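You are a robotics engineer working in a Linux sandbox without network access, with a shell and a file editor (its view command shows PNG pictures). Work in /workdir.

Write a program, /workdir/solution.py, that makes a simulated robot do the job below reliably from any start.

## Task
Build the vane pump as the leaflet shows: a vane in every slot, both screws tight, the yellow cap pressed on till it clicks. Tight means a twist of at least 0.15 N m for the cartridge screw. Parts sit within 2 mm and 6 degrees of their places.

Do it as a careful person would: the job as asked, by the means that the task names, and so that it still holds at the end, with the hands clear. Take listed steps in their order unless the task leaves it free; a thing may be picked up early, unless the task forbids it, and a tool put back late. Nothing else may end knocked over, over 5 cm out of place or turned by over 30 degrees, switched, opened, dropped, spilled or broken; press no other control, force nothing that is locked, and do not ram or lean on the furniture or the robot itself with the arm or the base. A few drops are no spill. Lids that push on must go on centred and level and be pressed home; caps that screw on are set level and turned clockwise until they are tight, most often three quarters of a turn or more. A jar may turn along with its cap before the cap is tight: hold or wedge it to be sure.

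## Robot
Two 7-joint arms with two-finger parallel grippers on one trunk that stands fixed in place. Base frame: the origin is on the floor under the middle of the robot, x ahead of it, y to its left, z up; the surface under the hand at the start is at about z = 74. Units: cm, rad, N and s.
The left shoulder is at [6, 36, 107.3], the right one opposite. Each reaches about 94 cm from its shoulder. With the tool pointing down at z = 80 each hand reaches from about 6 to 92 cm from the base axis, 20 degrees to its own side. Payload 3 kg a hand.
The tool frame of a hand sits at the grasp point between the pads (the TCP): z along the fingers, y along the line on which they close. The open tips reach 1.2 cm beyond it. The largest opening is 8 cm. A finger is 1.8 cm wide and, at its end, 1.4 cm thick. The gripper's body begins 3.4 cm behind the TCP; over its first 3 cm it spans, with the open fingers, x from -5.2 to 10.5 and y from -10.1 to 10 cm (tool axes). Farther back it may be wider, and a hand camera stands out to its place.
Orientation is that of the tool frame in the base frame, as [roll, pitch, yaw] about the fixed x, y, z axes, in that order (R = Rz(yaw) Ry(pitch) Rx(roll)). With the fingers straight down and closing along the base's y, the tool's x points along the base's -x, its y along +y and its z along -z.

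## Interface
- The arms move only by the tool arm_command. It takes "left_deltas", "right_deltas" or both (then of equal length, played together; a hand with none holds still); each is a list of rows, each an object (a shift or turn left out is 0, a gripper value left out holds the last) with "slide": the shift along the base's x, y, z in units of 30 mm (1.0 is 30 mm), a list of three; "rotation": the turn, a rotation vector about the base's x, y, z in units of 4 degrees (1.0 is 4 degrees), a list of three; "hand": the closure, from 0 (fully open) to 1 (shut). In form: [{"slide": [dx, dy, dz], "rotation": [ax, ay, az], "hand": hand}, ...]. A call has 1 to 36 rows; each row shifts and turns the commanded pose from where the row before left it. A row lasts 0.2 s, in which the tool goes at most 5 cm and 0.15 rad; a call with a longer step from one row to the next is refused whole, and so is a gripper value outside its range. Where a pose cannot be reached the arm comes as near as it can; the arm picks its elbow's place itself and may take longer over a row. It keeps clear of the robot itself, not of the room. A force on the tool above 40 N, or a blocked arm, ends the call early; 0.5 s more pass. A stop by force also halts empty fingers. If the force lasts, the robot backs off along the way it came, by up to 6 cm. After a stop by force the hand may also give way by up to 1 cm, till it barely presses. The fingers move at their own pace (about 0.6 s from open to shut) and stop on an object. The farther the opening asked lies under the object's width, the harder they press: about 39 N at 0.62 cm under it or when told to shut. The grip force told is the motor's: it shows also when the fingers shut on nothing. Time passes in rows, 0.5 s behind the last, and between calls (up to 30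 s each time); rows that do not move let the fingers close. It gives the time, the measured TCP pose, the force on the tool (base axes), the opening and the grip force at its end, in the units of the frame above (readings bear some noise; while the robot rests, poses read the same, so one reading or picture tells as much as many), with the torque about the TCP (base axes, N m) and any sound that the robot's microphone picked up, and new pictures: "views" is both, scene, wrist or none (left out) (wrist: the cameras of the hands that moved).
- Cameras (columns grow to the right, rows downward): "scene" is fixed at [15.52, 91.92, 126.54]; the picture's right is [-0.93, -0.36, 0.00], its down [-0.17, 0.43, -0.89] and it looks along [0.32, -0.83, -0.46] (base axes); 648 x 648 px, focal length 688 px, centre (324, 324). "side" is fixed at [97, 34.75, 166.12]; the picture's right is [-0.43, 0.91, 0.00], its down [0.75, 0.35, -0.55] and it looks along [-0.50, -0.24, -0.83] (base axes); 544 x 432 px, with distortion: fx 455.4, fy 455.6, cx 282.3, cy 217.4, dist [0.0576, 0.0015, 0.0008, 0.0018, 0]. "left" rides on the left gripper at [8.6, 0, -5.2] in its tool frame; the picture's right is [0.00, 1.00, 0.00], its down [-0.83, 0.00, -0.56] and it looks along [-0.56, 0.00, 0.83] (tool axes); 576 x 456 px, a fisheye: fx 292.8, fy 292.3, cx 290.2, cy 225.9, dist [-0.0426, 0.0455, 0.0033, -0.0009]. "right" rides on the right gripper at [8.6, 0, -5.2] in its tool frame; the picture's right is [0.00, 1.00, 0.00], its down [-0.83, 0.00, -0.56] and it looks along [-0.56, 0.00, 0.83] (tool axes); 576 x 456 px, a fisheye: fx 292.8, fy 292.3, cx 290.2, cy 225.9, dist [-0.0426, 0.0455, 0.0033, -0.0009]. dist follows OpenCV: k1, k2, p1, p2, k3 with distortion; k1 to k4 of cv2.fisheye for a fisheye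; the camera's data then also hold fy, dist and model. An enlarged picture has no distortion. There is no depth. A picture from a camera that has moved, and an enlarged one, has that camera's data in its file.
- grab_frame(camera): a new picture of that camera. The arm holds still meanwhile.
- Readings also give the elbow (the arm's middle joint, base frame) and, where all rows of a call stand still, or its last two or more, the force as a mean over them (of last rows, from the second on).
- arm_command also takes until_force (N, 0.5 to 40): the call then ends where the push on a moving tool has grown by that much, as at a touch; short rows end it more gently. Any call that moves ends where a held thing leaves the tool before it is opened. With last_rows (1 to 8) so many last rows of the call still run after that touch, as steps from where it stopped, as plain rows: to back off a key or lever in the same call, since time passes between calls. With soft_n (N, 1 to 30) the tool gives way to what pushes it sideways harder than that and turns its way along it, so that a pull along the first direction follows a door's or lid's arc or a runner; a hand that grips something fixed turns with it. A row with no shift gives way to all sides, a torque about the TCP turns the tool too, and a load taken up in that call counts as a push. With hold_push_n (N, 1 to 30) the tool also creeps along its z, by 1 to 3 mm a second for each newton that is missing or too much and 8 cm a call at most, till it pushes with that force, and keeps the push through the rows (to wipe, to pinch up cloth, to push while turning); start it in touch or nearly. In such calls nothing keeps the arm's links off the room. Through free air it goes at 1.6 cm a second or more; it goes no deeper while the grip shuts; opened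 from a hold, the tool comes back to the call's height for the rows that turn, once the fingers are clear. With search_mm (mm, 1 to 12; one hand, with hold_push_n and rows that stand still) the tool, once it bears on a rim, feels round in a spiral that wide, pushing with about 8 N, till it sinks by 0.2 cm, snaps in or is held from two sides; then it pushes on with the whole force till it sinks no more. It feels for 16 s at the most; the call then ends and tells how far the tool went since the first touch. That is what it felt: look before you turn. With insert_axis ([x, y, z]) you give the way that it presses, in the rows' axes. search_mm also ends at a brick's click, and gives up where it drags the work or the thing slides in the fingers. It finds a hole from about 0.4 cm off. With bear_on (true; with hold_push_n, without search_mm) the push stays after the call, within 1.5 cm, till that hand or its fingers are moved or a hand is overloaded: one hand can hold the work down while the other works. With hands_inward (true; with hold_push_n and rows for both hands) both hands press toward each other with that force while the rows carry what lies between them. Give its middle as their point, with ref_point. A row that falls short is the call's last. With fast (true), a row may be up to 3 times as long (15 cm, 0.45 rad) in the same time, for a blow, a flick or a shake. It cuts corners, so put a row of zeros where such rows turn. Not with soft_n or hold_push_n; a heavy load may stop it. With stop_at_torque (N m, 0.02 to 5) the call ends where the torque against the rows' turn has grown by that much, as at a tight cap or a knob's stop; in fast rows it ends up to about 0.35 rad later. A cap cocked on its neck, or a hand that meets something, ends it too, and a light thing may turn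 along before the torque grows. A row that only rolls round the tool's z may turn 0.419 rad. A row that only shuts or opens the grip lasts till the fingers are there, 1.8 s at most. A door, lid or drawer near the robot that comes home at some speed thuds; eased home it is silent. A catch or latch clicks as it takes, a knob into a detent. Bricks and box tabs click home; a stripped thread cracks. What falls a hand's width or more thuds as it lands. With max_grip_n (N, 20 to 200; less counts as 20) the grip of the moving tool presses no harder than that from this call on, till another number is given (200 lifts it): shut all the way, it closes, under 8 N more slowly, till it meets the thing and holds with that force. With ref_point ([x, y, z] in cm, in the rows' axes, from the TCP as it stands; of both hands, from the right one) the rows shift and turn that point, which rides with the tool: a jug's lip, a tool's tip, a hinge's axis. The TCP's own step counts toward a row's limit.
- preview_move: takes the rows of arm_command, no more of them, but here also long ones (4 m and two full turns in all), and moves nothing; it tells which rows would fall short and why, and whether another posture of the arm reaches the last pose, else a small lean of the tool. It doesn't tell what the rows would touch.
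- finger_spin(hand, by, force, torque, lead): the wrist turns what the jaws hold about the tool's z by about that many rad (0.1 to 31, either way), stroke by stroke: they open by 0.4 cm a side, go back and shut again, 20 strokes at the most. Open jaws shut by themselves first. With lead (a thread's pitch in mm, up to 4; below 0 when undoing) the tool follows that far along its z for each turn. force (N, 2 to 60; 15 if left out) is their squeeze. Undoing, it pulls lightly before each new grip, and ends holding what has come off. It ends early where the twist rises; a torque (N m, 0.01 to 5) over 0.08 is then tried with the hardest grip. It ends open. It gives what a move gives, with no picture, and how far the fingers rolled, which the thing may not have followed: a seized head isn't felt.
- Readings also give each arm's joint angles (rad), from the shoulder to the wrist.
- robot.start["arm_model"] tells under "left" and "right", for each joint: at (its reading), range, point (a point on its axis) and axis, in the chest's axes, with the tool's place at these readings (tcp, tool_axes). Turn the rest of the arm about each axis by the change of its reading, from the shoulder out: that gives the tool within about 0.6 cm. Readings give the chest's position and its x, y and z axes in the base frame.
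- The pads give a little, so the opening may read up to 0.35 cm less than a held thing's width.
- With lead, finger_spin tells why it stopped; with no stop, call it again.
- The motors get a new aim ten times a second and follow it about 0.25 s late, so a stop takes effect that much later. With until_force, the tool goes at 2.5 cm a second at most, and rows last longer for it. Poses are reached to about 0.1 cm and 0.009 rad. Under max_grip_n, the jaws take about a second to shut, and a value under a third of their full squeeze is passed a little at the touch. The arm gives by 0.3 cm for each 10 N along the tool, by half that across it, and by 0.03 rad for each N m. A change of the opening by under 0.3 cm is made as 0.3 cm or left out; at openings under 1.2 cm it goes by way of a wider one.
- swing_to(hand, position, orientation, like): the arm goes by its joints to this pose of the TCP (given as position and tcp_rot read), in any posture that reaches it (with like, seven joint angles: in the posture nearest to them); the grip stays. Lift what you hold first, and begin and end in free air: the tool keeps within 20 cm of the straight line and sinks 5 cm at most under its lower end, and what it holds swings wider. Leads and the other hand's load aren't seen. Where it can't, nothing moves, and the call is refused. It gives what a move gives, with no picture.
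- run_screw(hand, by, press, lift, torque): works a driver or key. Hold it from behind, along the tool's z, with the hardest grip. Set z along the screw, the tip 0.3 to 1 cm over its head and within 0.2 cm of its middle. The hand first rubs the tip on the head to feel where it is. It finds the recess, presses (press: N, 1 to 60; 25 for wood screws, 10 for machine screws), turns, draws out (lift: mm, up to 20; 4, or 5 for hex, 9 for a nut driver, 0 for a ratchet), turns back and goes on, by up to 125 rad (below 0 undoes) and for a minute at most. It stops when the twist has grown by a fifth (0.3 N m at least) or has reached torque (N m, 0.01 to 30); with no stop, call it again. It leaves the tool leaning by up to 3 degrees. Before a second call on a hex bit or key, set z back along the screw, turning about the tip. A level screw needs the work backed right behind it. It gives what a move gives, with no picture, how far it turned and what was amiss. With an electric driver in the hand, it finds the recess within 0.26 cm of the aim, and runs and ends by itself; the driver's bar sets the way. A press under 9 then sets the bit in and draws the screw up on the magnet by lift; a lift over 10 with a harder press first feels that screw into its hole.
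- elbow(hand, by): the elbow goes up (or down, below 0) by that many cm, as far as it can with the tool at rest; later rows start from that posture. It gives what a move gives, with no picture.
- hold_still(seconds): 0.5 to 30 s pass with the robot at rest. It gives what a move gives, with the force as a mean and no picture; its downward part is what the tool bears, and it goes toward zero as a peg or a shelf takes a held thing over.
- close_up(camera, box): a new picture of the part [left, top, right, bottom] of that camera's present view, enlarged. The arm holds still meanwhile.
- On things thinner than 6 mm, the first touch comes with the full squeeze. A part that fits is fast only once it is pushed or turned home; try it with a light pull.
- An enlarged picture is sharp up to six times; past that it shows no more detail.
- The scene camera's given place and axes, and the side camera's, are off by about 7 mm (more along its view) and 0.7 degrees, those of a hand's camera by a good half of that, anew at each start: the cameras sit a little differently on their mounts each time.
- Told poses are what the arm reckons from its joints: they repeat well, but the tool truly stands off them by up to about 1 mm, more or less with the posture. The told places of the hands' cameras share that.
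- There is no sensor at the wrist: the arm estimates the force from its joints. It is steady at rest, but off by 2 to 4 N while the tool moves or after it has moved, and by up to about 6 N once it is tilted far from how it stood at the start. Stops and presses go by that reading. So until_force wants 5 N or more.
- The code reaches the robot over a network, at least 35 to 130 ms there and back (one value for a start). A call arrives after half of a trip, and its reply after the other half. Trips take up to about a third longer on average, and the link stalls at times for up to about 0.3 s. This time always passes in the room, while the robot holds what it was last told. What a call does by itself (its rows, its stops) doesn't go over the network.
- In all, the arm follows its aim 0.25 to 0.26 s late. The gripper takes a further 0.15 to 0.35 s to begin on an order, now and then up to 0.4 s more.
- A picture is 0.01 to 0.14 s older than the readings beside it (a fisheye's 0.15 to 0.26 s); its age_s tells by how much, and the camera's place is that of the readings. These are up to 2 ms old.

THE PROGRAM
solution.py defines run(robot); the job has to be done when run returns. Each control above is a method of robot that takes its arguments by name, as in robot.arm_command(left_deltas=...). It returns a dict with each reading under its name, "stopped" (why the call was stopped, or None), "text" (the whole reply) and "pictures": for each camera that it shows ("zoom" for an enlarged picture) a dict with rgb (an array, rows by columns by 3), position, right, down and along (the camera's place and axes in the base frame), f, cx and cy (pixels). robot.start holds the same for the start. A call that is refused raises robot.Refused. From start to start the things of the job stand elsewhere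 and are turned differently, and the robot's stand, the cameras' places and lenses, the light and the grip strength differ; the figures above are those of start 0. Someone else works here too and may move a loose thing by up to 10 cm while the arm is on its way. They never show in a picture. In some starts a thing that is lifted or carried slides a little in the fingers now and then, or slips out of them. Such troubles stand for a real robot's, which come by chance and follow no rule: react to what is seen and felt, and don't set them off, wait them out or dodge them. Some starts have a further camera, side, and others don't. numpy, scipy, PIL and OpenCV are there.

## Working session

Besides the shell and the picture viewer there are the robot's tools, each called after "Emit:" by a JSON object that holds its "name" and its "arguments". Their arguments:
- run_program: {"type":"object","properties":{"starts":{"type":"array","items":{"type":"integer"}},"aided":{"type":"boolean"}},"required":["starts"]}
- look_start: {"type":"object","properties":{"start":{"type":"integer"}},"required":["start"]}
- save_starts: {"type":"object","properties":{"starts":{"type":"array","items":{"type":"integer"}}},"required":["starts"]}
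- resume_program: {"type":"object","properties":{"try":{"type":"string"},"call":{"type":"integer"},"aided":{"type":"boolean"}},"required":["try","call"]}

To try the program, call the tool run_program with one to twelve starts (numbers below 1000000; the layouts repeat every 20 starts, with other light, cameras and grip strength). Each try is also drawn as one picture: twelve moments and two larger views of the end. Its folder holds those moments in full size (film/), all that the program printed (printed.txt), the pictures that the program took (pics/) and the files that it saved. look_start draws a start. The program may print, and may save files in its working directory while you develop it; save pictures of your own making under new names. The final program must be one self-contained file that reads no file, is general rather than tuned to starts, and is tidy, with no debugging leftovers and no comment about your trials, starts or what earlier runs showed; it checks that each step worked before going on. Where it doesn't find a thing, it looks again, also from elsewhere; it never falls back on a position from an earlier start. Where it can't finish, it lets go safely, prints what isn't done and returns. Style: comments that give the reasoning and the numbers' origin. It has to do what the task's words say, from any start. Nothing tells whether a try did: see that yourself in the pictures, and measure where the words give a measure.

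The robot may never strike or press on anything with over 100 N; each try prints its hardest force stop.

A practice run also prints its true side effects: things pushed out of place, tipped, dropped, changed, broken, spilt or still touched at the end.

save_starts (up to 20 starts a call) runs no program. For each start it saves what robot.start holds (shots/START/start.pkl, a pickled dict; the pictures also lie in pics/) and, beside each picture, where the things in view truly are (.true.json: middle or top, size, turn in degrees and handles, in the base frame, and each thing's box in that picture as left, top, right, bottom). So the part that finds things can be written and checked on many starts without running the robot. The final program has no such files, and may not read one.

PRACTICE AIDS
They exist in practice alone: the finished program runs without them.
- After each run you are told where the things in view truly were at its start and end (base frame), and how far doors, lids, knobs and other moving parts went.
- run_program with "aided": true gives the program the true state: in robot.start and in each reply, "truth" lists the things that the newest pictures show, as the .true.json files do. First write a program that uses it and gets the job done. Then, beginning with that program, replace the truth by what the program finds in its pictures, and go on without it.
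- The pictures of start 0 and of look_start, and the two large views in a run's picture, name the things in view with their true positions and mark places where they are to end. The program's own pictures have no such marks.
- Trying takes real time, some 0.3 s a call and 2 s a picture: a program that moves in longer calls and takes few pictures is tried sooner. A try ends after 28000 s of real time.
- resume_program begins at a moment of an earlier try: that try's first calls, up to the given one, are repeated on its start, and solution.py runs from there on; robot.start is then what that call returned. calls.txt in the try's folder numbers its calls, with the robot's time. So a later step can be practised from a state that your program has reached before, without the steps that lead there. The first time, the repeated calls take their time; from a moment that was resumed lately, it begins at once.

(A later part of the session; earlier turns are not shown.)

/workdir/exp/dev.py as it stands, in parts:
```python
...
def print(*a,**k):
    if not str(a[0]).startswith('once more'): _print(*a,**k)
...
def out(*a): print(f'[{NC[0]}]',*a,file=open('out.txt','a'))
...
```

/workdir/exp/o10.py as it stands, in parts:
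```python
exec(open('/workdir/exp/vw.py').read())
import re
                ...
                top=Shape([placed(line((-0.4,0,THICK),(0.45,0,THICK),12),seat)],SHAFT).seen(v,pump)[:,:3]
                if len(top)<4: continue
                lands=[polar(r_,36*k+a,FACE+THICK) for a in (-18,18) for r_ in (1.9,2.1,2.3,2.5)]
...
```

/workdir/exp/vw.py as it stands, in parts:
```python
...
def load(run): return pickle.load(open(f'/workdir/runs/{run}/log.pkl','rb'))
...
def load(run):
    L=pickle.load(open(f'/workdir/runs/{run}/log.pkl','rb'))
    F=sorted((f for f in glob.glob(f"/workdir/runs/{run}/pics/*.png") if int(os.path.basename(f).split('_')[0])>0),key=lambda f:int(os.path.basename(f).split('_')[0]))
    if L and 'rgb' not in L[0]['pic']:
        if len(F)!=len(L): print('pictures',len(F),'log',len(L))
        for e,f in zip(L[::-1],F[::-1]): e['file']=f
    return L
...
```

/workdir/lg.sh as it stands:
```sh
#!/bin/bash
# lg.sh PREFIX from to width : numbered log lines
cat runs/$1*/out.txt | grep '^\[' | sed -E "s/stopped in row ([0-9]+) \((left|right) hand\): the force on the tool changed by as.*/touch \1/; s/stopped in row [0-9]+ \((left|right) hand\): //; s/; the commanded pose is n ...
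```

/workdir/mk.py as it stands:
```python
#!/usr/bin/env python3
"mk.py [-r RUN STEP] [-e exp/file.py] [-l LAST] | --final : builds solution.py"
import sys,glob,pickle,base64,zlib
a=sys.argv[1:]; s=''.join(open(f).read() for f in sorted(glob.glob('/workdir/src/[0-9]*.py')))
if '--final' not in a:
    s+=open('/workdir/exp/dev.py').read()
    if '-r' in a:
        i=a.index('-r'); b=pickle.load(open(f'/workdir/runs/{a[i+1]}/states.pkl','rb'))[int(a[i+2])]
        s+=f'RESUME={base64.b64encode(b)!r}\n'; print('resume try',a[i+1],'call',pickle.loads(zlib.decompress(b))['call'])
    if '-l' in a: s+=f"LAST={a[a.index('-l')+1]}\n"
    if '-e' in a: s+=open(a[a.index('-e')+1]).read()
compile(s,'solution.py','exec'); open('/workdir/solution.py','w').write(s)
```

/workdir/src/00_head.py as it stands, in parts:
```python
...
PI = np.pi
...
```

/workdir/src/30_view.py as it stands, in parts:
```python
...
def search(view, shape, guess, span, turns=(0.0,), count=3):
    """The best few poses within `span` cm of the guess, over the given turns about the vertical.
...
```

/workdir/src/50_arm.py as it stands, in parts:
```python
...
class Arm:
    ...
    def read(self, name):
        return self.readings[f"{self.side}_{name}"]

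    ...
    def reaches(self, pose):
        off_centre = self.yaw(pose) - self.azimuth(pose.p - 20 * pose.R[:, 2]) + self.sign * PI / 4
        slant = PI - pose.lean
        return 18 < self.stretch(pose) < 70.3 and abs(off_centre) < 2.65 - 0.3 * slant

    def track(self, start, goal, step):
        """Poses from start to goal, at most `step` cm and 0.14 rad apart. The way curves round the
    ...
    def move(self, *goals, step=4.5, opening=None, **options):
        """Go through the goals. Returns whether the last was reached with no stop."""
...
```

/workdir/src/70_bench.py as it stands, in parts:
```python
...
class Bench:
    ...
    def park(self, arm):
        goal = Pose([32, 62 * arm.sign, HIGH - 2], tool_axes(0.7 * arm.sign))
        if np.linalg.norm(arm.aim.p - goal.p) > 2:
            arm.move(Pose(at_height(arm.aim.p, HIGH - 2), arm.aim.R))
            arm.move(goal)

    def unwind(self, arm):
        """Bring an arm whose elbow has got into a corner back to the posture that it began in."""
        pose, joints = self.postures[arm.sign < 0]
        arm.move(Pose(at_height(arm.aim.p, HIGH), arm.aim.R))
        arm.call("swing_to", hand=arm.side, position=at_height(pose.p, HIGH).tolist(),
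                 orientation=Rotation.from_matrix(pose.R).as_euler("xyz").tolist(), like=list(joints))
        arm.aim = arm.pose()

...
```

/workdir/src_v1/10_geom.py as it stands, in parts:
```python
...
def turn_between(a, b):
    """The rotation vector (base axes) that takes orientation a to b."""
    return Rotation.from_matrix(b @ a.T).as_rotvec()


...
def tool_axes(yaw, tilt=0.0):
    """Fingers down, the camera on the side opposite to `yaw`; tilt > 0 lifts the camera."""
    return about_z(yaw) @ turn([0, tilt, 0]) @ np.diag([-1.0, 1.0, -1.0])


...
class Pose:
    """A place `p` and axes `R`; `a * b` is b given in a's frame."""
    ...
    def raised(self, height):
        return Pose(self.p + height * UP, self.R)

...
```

```bash
cd /workdir && cat > exp/x9.py <<'EOF'
def EXPERIMENT(job):
    def prev(arm,*goals):
        rows=[];aim=arm.aim
        for g in goals:
            for p in arm.track(aim,g,12.0)[::-1][::2][::-1]:
                rows.append({"slide": ((p.p - aim.p) / 3).tolist(),"rotation": (np.degrees(turn_between(aim.R, p.R)) / 4).tolist()}); aim=p
        return arm.robot.preview_move(**{arm.side+'_deltas':rows}),len(rows)
    L,R=job.arms
    job.park(L); R.move(Pose([48,-20,95],tool_axes(0.3)))
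    rng=np.random.default_rng(int(1000*abs(job.readings['left_position'][0]+job.readings['right_joint angles'][1]))+int(time.time())%1000); res=[]; t0=time.time()
    while len(res)<700 and time.time()-t0<420:
        p=np.array([rng.uniform(25,85),rng.uniform(-50,30),rng.choice([76,83,89])])
        tilt=rng.choice([0,.3,.6,.75,.86,-.2,-.62,-.76,-.76,-.62,.75]); yaw=rng.uniform(-PI,PI)
        g=Pose(p,tool_axes(yaw,tilt))
        if not R.reaches(g) or not R.reaches(g.raised(9)): continue
        try: r,n=prev(R,g.raised(9),g)
        except Exception as e: out(str(e)[:200]); continue
        res.append((p,yaw,tilt,n,{k:v for k,v in r.items() if k!='pictures'}))
    out(time.time()-t0,len(res)); pickle.dump(res,open('res.pkl','wb'))
EOF
./mk.py -e exp/x9.py
```

```text
(no output)
```

Emit:
{"name": "run_program", "arguments": {"starts": [0,1]}}

```text
start 0: the program ran to its end; ended at 96 s after 703 calls; force stops 0; side effects: none; picture: runs/031_start0/film.png
truly, at the start (base frame, cm): vane pump body middle [47.1, 15.4, 77.9], turned 96.0 degrees; locating pin middle [37.0, -8.4, 76.5], turned -90.0 degrees; locating pin middle [37.0, -12.8, 76.5], turned -90.0 degrees; cam ring middle [64.2, -28.0, 75.1], turned -172.0 degrees; slotted rotor middle [35.2, 7.3, 75.1], turned -154.0 degrees; vane middle [38.0, 27.6, 75.6], turned -90.0 degrees; vane middle [38.0, 31.8, 75.6], turned -90.0 degrees; vane middle [38.0, 36.0, 75.6], turned -90.0 degrees; vane middle [38.0, 40.2, 75.6], turned -90.0 degrees; vane middle [38.0, 44.4, 75.6], turned -90.0 degrees; vane middle [47.0, 27.6, 75.6], turned -90.0 degrees; vane middle [47.0, 31.8, 75.6], turned -90.0 degrees; vane middle [47.0, 36.0, 75.6], turned -90.0 degrees; vane middle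 [47.0, 40.2, 75.6], turned -90.0 degrees; vane middle [47.0, 44.4, 75.6], turned -90.0 degrees; pressure plate middle [59.9, 2.6, 75.1], turned -74.0 degrees
truly, at the end (base frame, cm): vane pump body middle [47.1, 15.4, 77.9], turned 96.0 degrees; locating pin middle [37.0, -8.4, 76.5], turned -90.0 degrees; locating pin middle [37.0, -12.8, 76.5], turned -90.0 degrees; cam ring middle [64.2, -28.0, 75.1], turned -172.0 degrees; slotted rotor middle [35.2, 7.3, 75.1], turned -154.0 degrees; vane middle [38.0, 27.6, 75.6], turned -90.0 degrees; vane middle [38.0, 31.8, 75.6], turned -90.0 degrees; vane middle [38.0, 36.0, 75.6], turned -90.0 degrees; vane middle [38.0, 40.2, 75.6], turned -90.0 degrees; vane middle [38.0, 44.4, 75.6], turned -90.0 degrees; vane middle [47.0, 27.6, 75.6], turned -90.0 degrees; vane middle [47.0, 31.8, 75.6], turned -90.0 degrees; vane middle [47.0, 36.0, 75.6], turned -90.0 degrees; vane middle [47.0, 40.2, 75.6], turned -90.0 degrees; vane middle [47.0, 44.4, 75.6], turned -90.0 degrees; pressure plate middle [59.9, 2.6, 75.1], turned -74.0 degrees

start 1: the program ran to its end; ended at 88 s after 703 calls; force stops 0; side effects: none; picture: runs/031_start1/film.png
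truly, at the start (base frame, cm): vane pump body middle [60.5, 20.1, 77.9], turned -178.0 degrees; locating pin middle [42.0, -3.4, 76.5], turned -90.0 degrees; locating pin middle [42.0, -7.8, 76.5], turned -90.0 degrees; cam ring middle [59.8, -4.4, 75.1], turned -120.0 degrees; slotted rotor middle [44.1, 13.7, 75.1], turned 96.0 degrees; vane middle [43.0, 32.6, 75.6], turned -90.0 degrees; vane middle [43.0, 36.8, 75.6], turned -90.0 degrees; vane middle [43.0, 41.0, 75.6], turned -90.0 degrees; vane middle [43.0, 45.2, 75.6], turned -90.0 degrees; vane middle [43.0, 49.4, 75.6], turned -90.0 degrees; vane middle [52.0, 32.6, 75.6], turned -90.0 degrees; vane middle [52.0, 36.8, 75.6], turned -90.0 degrees; vane middle [52.0, 41.0, 75.6], turned -90.0 degrees; vane middle [52.0, 45.2, 75.6], turned -90.0 degrees; vane middle [52.0, 49.4, 75.6], turned -90.0 degrees; pressure plate middle [75.9, -14.2, 75.1], turned 36.0 degrees
truly, at the end (base frame, cm): vane pump body middle [60.5, 20.1, 77.9], turned -178.0 degrees; locating pin middle [42.0, -3.4, 76.5], turned -90.0 degrees; locating pin middle [42.0, -7.8, 76.5], turned -90.0 degrees; cam ring middle [59.8, -4.4, 75.1], turned -120.0 degrees; slotted rotor middle [44.1, 13.7, 75.1], turned 96.0 degrees; vane middle [43.0, 32.6, 75.6], turned -90.0 degrees; vane middle [43.0, 36.8, 75.6], turned -90.0 degrees; vane middle [43.0, 41.0, 75.6], turned -90.0 degrees; vane middle [43.0, 45.2, 75.6], turned -90.0 degrees; vane middle [43.0, 49.4, 75.6], turned -90.0 degrees; vane middle [52.0, 32.6, 75.6], turned -90.0 degrees; vane middle [52.0, 36.8, 75.6], turned -90.0 degrees; vane middle [52.0, 41.0, 75.6], turned -90.0 degrees; vane middle [52.0, 45.2, 75.6], turned -90.0 degrees; vane middle [52.0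, 49.4, 75.6], turned -90.0 degrees; pressure plate middle [75.9, -14.2, 75.1], turned 36.0 degrees
```

```bash
cd /workdir && cat > exp/o11.py <<'EOF'
exec(open('/workdir/exp/vw.py').read())
import re,collections
res=[x for s in (0,1) for x in pickle.load(open(f'/workdir/runs/031_start{s}/res.pkl','rb'))]
C=collections.Counter(re.sub(r'[-0-9.]+','#',r[4]['text'])[:260] for r in res)
for k,n in C.most_common(8): print(n,k.replace('\n',' | '))
print(res[0][4].keys())
bad=[r for r in res if 'short' in r[4]['text']]
print(bad[0][4]['text'])
EOF
python3 exp/o11.py
```

```text
1387 every row is in reach
3 right hand would fall short: row #, # (row #: the arm would meet the other arm; short by # cm and # rad; no clear posture reaches the last pose from here; it does with the tool turned by [#, #, #] rad about the base axes)
2 right hand would fall short: row #, # (row #: the arm would meet the other arm; short by # cm and # rad; another posture of the arm reaches the last pose)
2 right hand would fall short: row # (row #: the arm would meet the other arm; short by # cm and # rad; another posture of the arm reaches the last pose)
1 right hand would fall short: row # (row #: the arm would meet the robot's body; short by # cm and # rad; no clear posture reaches the last pose from here; it does with the tool turned by [#, #, #] rad about the base axes)
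1 right hand would fall short: row # (row #: joint # at its end (# is at the shoulder); short by # cm and # rad; no clear posture reaches the last pose from here; it does with the tool turned by [#, #, #] rad about the base axes)
1 right hand would fall short: row # (row #: the arm would meet the other arm; short by # cm and # rad; no clear posture reaches the last pose from here; it does with the tool turned by [#, #, #] rad about the base axes)
1 right hand would fall short: row #, # (row #: joint # at its end (# is at the shoulder); short by # cm and # rad; no clear posture reaches the last pose from here; it does with the tool turned by [#, #, #] rad about the base axes)
dict_keys(['stopped', 'text', 'every row is in reach'])
right hand would fall short: row 8 (row 8: the arm would meet the robot's body; short by 1.4 cm and 0.0 rad; no clear posture reaches the last pose from here; it does with the tool turned by [0.052, -0.157, 0.192] rad about the base axes)
```

```bash
cd /workdir && cat >> exp/o11.py <<'EOF'
print()
for p,yaw,tilt,n,r in bad: print(p.round(0),f'az {np.arctan2(p[1]+36,p[0]-6):.2f} yaw {yaw:.2f} tilt {tilt}',n,re.search(r'row [^(]*\(row \d+: ([^;(]*)',r['text']).group(0)[:80], re.search(r'short by [^;]*',r['text']).group(0))
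EOF
python3 exp/o11.py | tail -13; sed -n 1,3p runs/030_start27/printed.txt; ./lg.sh 030_start27 940 966 250 60 | sed -E 's/ t=[0-9.]+//; s/ o=[0-9.]+//; s/\{.hold_push.*\} /SEARCH /' | grep -v "locate#\|height#" | cut -c1-250
```

```text
[ 27. -30.  89.] az 0.29 yaw 1.93 tilt 0.86 8 row 8 (row 8: the arm would meet the robot's body short by 1.4 cm and 0.0 rad
[ 38. -16.  76.] az 0.55 yaw -2.62 tilt 0.75 14 row 14 (row 14: joint 5 at its end  short by 1.6 cm and 0.0 rad
[27. 13. 89.] az 1.17 yaw 2.52 tilt 0.75 10 row 9, 10 (row 9: the arm would meet the other arm short by 1.5 cm and 0.087 rad
[25. 25. 89.] az 1.27 yaw -3.01 tilt 0.6 12 row 11, 12 (row 11: the arm would meet the other arm short by 3.9 cm and 0.192 rad
[31. 26. 89.] az 1.19 yaw 0.08 tilt -0.62 4 row 4 (row 4: the arm would meet the other arm short by 8.6 cm and 0.0 rad
[27. 22. 76.] az 1.22 yaw 2.23 tilt 0.75 9 row 8, 9 (row 8: the arm would meet the other arm short by 7.3 cm and 0.279 rad
[36. 24. 83.] az 1.10 yaw 2.55 tilt 0.75 10 row 9 (row 9: the arm would meet the other arm short by 2.6 cm and 0.122 rad
[ 33. -15.  76.] az 0.65 yaw -2.52 tilt 0.75 14 row 13, 14 (row 13: joint 5 at its end  short by 0.6 cm and 0.122 rad
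[26. 18. 89.] az 1.21 yaw 2.60 tilt 0.86 10 row 9, 10 (row 9: the arm would meet the other arm short by 5.6 cm and 0.279 rad
[27. 19. 83.] az 1.21 yaw 2.83 tilt 0.86 11 row 9, 10, 11 (row 9: the arm would meet the other arm short by 2.9 cm and 0.157 rad
[ 38. -34.  83.] az 0.07 yaw 3.04 tilt 0.3 11 row 11 (row 11: the arm would meet the robot's body short by 8.9 cm and 0.017 rad
[26. 13. 76.] az 1.19 yaw 2.73 tilt 0.75 11 row 10, 11 (row 10: the arm would meet the other arm short by 3.4 cm and 0.192 rad
[31. 25. 83.] az 1.18 yaw 1.71 tilt 0.6 7 row 6 (row 6: the arm would meet the other arm short by 1.7 cm and 0.052 rad
GAVE UP 19 tightening
[940] r n1 p=[47.25 -7.57 76.11] e=[-0.01 0.04 0.04] r=[ 0 -1 -5] F=[-1.7, -3.3, 0.5]
[941] r n9 {uf6} p=[47.29 -7.59 75.55] e=[0.03 0.02 0.68] r=[ 0 -1 -3] F=[-1.3, -2.3, 1.2] STOP touch 7
[942] r n1 p=[47.28 -7.56 75.66] e=[-0.01 0.03 0.04] r=[0 0 0] F=[-1.6, -1.9, 0.0]
[943] r n1 p=[47.28 -7.57 75.66] e=[-0.01 0.02 0.04] r=[0 0 0] F=[-1.7, -1.7, 0.0]
[944] r n4 {uf25} p=[47.28 -7.65 79.64] e=[-0.01 -0.06 0.02] r=[-1 -2 1] F=[-1.3, -1.7, -1.9]
[945] r n13 p=[45.16 8.58 87.73] e=[ 1.07 -3.23 -1.61] r=[ -91 81 -197] F=[-0.2, -0.4, -0.7]
[946] r n6 p=[ 45.24 8.49 113.18] e=[ 0.08 -0.09 0.18] r=[10 -5 -6] F=[-0.9, -0.2, -0.8]
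[947] r swin n0 {'hand': 'right', 'position': [48.45, -1.78, 113.0], 'orientation': [-3.1411853071795863, -0.0019999999999997797, -3.14], 'like': [0.593, 0.0, 0.086, 2.084, 0.0, 1.059, 0.677]} p=[ 48.45 -1.84 113.02] e=[ 3.29 -10.42 0.02] r=
[948] r n9 p=[44.06 11.85 89.35] e=[-0.03 0.04 0.01] r=[ 1 -7 -5] F=[-0.5, 0.8, -0.5]
[952] r n8 p=[41.16 8.02 89.4 ] e=[0.02 0.07 0.06] r=[ 2 -1 0] F=[-0.4, 0.3, -1.0]
[953] r n8 {uf8} p=[41.2 8.07 86.87] e=[0.06 0.12 1.23] r=[ 2 -1 0] F=[-0.4, -0.1, -0.1]
[954] r n4 p=[41.24 8.01 90.87] e=[ 0.04 -0.06 0. ] r=[-4 6 0] F=[0.4, -0.5, -0.9]
[955] r n8 p=[44.13 11.98 89.48] e=[-0.01 0.04 0.14] r=[-3 0 3] F=[-0.9, -1.3, -0.1]
[959] r n8 p=[41.12 7.87 89.41] e=[0.04 0.02 0.07] r=[-7 0 -8] F=[-0.7, -1.3, -0.5]
[960] r n8 {uf8} p=[41.15 7.88 86. ] e=[0.07 0.03 0.36] r=[-12 10 3] F=[-1.4, -0.4, 0.0]
[961] r n1 p=[41.16 7.87 86.02] e=[0.08 0.02 0.38] r=[-12 10 3] F=[-1.5, -0.3, -0.1]
[962] r n1 p=[41.18 8. 85.93] e=[0.1 0.15 0.29] r=[-12 10 3] F=[-1.1, -1.6, -0.4]
[963] r n1 p=[41.2 7.98 85.91] e=[0.12 0.13 0.27] r=[-12 10 3] F=[-1.0, -1.5, -0.1]
[964] r n16 {uf8} p=[41.38 8.15 83.33] e=[0.3 0.3 1.24] r=[-35 29 -7] F=[-1.0, -0.9, -0.1]
[965] r n6 {uf16} p=[41.44 8.18 83.06] e=[0.36 0.33 0.97] r=[-39 30 3] F=[-1.7, -2.1, 2.3]
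[966] r n1 p=[41.43 8.21 83.11] e=[ 0.35 0.36 -0.15] r=[-37 29 3] F=[0.5, -2.2, -0.3]
```

```bash
cd /workdir && cat > exp/x10.py <<'EOF'
def EXPERIMENT(job):
    def prev(arm,*goals):
        rows=[];aim=arm.aim
        for g in goals:
            for p in arm.track(aim,g,4.0):
                rows.append({"slide": ((p.p - aim.p) / 3).tolist(),"rotation": (np.degrees(turn_between(aim.R, p.R)) / 4).tolist()}); aim=p
        return arm.robot.preview_move(**{arm.side+'_deltas':rows})['text']
    L,R=job.arms
    job.park(L)
    for (x,y),yaw in (((41.2,8),0.95),((41.2,8),0.3),((41.2,8),1.6),((35,-5),0.8),((36,-20),0.5),((46,8),0.9)):
        job.unwind(R)
        g=Pose([x,y,82.2],tool_axes(yaw,-0.76))
        R.move(Pose(g.raised(7).p,tool_axes(yaw))); R.move(g.raised(7)); out('J',R.read('joint angles'),R.read('elbow'),prev(R,g))
        R.move(g,step=.5,until_force=8); out('J',R.read('joint angles'),R.read('elbow'))
        R.move(g); out('J',R.read('joint angles'),R.read('elbow'))
EOF
./mk.py -e exp/x10.py
```

```text
(no output)
```

Emit:
{"name": "run_program", "arguments": {"starts": [1]}}

```text
start 1: the program ran to its end; ended at 95 s after 44 calls; force stops 0; side effects: none; picture: runs/032_start1/film.png
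truly, at the start (base frame, cm): vane pump body middle [60.5, 20.1, 77.9], turned -178.0 degrees; locating pin middle [42.0, -3.4, 76.5], turned -90.0 degrees; locating pin middle [42.0, -7.8, 76.5], turned -90.0 degrees; cam ring middle [59.8, -4.4, 75.1], turned -120.0 degrees; slotted rotor middle [44.1, 13.7, 75.1], turned 96.0 degrees; vane middle [43.0, 32.6, 75.6], turned -90.0 degrees; vane middle [43.0, 36.8, 75.6], turned -90.0 degrees; vane middle [43.0, 41.0, 75.6], turned -90.0 degrees; vane middle [43.0, 45.2, 75.6], turned -90.0 degrees; vane middle [43.0, 49.4, 75.6], turned -90.0 degrees; vane middle [52.0, 32.6, 75.6], turned -90.0 degrees; vane middle [52.0, 36.8, 75.6], turned -90.0 degrees; vane middle [52.0, 41.0, 75.6], turned -90.0 degrees; vane middle [52.0, 45.2, 75.6], turned -90.0 degrees; vane middle [52.0, 49.4, 75.6], turned -90.0 degrees; pressure plate middle [75.9, -14.2, 75.1], turned 36.0 degrees
truly, at the end (base frame, cm): vane pump body middle [60.5, 20.1, 77.9], turned -178.0 degrees; locating pin middle [42.0, -3.4, 76.5], turned -90.0 degrees; locating pin middle [42.0, -7.8, 76.5], turned -90.0 degrees; cam ring middle [59.8, -4.4, 75.1], turned -120.0 degrees; slotted rotor middle [44.1, 13.7, 75.1], turned 96.0 degrees; vane middle [43.0, 32.6, 75.6], turned -90.0 degrees; vane middle [43.0, 36.8, 75.6], turned -90.0 degrees; vane middle [43.0, 41.0, 75.6], turned -90.0 degrees; vane middle [43.0, 45.2, 75.6], turned -90.0 degrees; vane middle [43.0, 49.4, 75.6], turned -90.0 degrees; vane middle [52.0, 32.6, 75.6], turned -90.0 degrees; vane middle [52.0, 36.8, 75.6], turned -90.0 degrees; vane middle [52.0, 41.0, 75.6], turned -90.0 degrees; vane middle [52.0, 45.2, 75.6], turned -90.0 degrees; vane middle [52.0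, 49.4, 75.6], turned -90.0 degrees; pressure plate middle [75.9, -14.2, 75.1], turned 36.0 degrees
```

```bash
cd /workdir && grep -E "^\[[0-9]+\] J|until_force" runs/032_start1/out.txt | sed -E 's/ +/ /g; s/ F=.*//; s/ t=[0-9.]+//' | cut -c1-260
```

```text
[7] J [0.859, 0.372, -0.009, 2.543, -0.148, -0.531, 0.058] [18.6, -21.49, 133.68] right hand would fall short: row 1, 2 (row 1: joint 6 at its end (1 is at the shoulder); short by 1.4 cm and 0.0 rad; another posture of the arm reaches the last pose)
[8] r arm_ n14 {'until_force': 8} p=[41.23 8.13 87.04] e=[0.03 0.13 4.84] r=[-3 4 4]
[8] J [0.728, 0.445, 0.152, 2.522, -0.028, -0.572, -0.084] [20.81, -21.1, 132.29]
[9] J [0.733, 0.452, 0.148, 2.517, -0.023, -0.567, -0.089] [20.89, -21.01, 132.2]
[14] J [2.117, 0.703, -1.129, 2.505, -0.101, -0.218, 1.072] [0.41, -12.38, 129.1] every row is in reach
[15] r arm_ n14 {'until_force': 8} p=[41.24 7.92 82.1 ] e=[ 0.04 -0.08 -0.1 ] r=[ 2 -4 1]
[15] J [1.976, 0.88, -0.949, 2.443, -0.044, -0.332, 1.14] [1.4, -8.2, 123.71]
[16] J [1.976, 0.88, -0.951, 2.443, -0.045, -0.332, 1.14] [1.41, -8.2, 123.8]
[21] J [-0.298, 0.661, 1.223, 2.386, 0.951, -0.047, -1.881] [28.91, -34.89, 130.49] every row is in reach
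[22] r arm_ n14 {'until_force': 8} p=[41.21 8.01 82.21] e=[0.01 0.01 0.01] r=[-4 6 -5]
[22] J [-0.243, 0.937, 1.138, 2.34, 0.838, -0.211, -1.965] [34.5, -35.31, 123.21]
[23] J [-0.243, 0.937, 1.138, 2.34, 0.838, -0.211, -1.965] [34.5, -35.31, 123.21]
[28] J [-0.515, -0.702, 1.644, 2.728, 2.489, 0.478, -1.817] [-8.09, -18.59, 130.99] every row is in reach
[29] r arm_ n14 {'until_force': 8} p=[34.99 -5.03 82.15] e=[-0.01 -0.03 -0.05] r=[ 1 0 -5]
[29] J [-0.735, -0.862, 1.939, 2.686, 2.705, 0.63, -1.868] [-8.1, -12.92, 125.58]
[30] J [-0.735, -0.86, 1.937, 2.686, 2.704, 0.628, -1.868] [-7.99, -12.92, 125.6]
[35] J [-0.442, -0.696, 1.393, 2.981, 2.569, 0.482, -1.876] [-7.8, -20.52, 132.52] every row is in reach
[36] r arm_ n14 {'until_force': 8} p=[ 36.06 -19.91 82.19] e=[ 0.06 0.09 -0.01] r=[8 1 0]
[36] J [-0.84, -0.73, 1.834, 2.925, 2.845, 0.667, -2.037] [-3.21, -13.81, 129.4]
[37] J [-0.84, -0.73, 1.834, 2.925, 2.843, 0.665, -2.037] [-3.21, -13.81, 129.4]
[42] J [0.726, 0.415, 0.07, 2.445, -0.119, -0.475, 0.005] [20.81, -22.11, 132.9] right hand would fall short: row 2 (row 2: joint 6 at its end (1 is at the shoulder); short by 1.9 cm and 0.0 rad; another posture of the arm reaches the last pose)
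[43] r arm_ n14 {'until_force': 8} p=[46.05 8.03 84.07] e=[0.05 0.03 1.87] r=[-4 0 0]
[43] J [0.628, 0.579, 0.199, 2.393, 0.017, -0.574, -0.166] [24.49, -20.5, 129.31]
[44] J [0.63, 0.59, 0.197, 2.389, 0.016, -0.579, -0.166] [24.7, -20.41, 129.09]
```

```bash
cd /workdir && sed -i 's|    print(run,.filled.*|    print(run,"empty",[(int(x[2]),int(x[3]),round(x[5],2),int(x[6])) for x in e[np.argsort(-e[:,5])[:4]]],"filled",[(int(x[2]),int(x[3]),round(x[5],2),int(x[6])) for x in f[np.argsort(f[:,5])[:4]]])|' exp/o10.py && timeout 500 python3 exp/o10.py 030 028 | sed 's/np.float64//g'
```

```text
030_start27 empty [(430, 5, (0.6), 5), (582, 7, (0.55), 12), (582, 6, (0.55), 12), (625, 7, (0.51), 12)] filled [(558, 3, (1.04), 12), (558, 1, (1.04), 12), (558, 2, (1.04), 12), (558, 0, (1.04), 12)]
030_start29 empty [(908, 6, (0.52), 12), (1038, 9, (0.5), 12), (908, 7, (0.47), 12), (908, 5, (0.47), 12)] filled [(838, 0, (1.18), 12), (983, 0, (1.18), 12), (934, 3, (1.19), 12), (1058, 9, (1.19), 12)]
030_start32 empty [(468, 5, (1.01), 4), (491, 8, (0.57), 12), (676, 8, (0.57), 12), (513, 4, (0.55), 12)] filled [(742, 2, (1.08), 12), (628, 2, (1.1), 12), (742, 1, (1.1), 12), (628, 1, (1.1), 12)]
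030_start33 empty [(502, 9, (1.16), 4), (476, 8, (0.7), 5), (407, 2, (0.53), 12), (407, 1, (0.5), 12)] filled [(608, 7, (0.2), 12), (631, 7, (0.21), 12), (565, 7, (0.98), 5), (430, 1, (1.11), 12)]
028_start22 empty [(417, 8, (0.57), 12), (375, 5, (0.57), 4), (417, 4, (0.55), 12), (417, 3, (0.55), 12)] filled [(417, 0, (1.21), 12), (417, 1, (1.21), 4), (375, 0, (1.31), 12)]
028_start23 empty [(365, 5, (0.87), 4), (390, 6, (0.7), 4), (365, 1, (0.37), 12), (365, 6, (0.35), 12)] filled [(390, 1, (1.11), 12), (390, 0, (1.11), 12), (365, 0, (1.27), 12)]
```

```bash
cd /workdir && sed -e 's|out.append((k<=step-5.*|g=pump*seat; pp=max((refine(v,VANE_IN_RACK,g*Pose([o_,0,0]),[0.15,0.06,0,0,0,0.05],g.R) for o_ in (0,0.25)),key=lambda p:agreement(v,VANE_IN_RACK,p)); out.append((k<=step-5,k==step-5,last,k,0,agreement(v,VANE_IN_RACK,pp),len(top)))|; s/len(top)<4/len(top)<10/' exp/o10.py > exp/o12.py && timeout 550 python3 exp/o12.py 030 | sed 's/np.float64//g'
```

```text
030_start27 empty [(430, 3, (0.64), 12), (471, 8, (0.63), 12), (430, 1, (0.63), 12), (430, 6, (0.62), 12)] filled [(471, 1, (0.7), 12), (667, 1, (0.71), 12), (667, 4, (0.75), 12), (538, 1, (0.8), 12)]
030_start29 empty [(794, 2, (0.64), 12), (1038, 9, (0.62), 12), (814, 7, (0.6), 12), (794, 1, (0.6), 12)] filled [(1058, 7, (0.67), 12), (1058, 2, (0.7), 12), (1058, 0, (0.77), 12), (908, 0, (0.79), 12)]
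030_start32 empty [(534, 9, (0.64), 12), (701, 8, (0.61), 12), (628, 8, (0.61), 12), (513, 3, (0.61), 12)] filled [(722, 1, (0.53), 12), (701, 6, (0.68), 12), (742, 1, (0.68), 12), (722, 6, (0.73), 12)]
030_start33 empty [(530, 6, (0.75), 12), (565, 8, (0.74), 12), (550, 7, (0.73), 12), (430, 7, (0.71), 12)] filled [(608, 7, (0.62), 12), (631, 7, (0.63), 12), (550, 4, (0.79), 12), (530, 1, (0.8), 12)]
```

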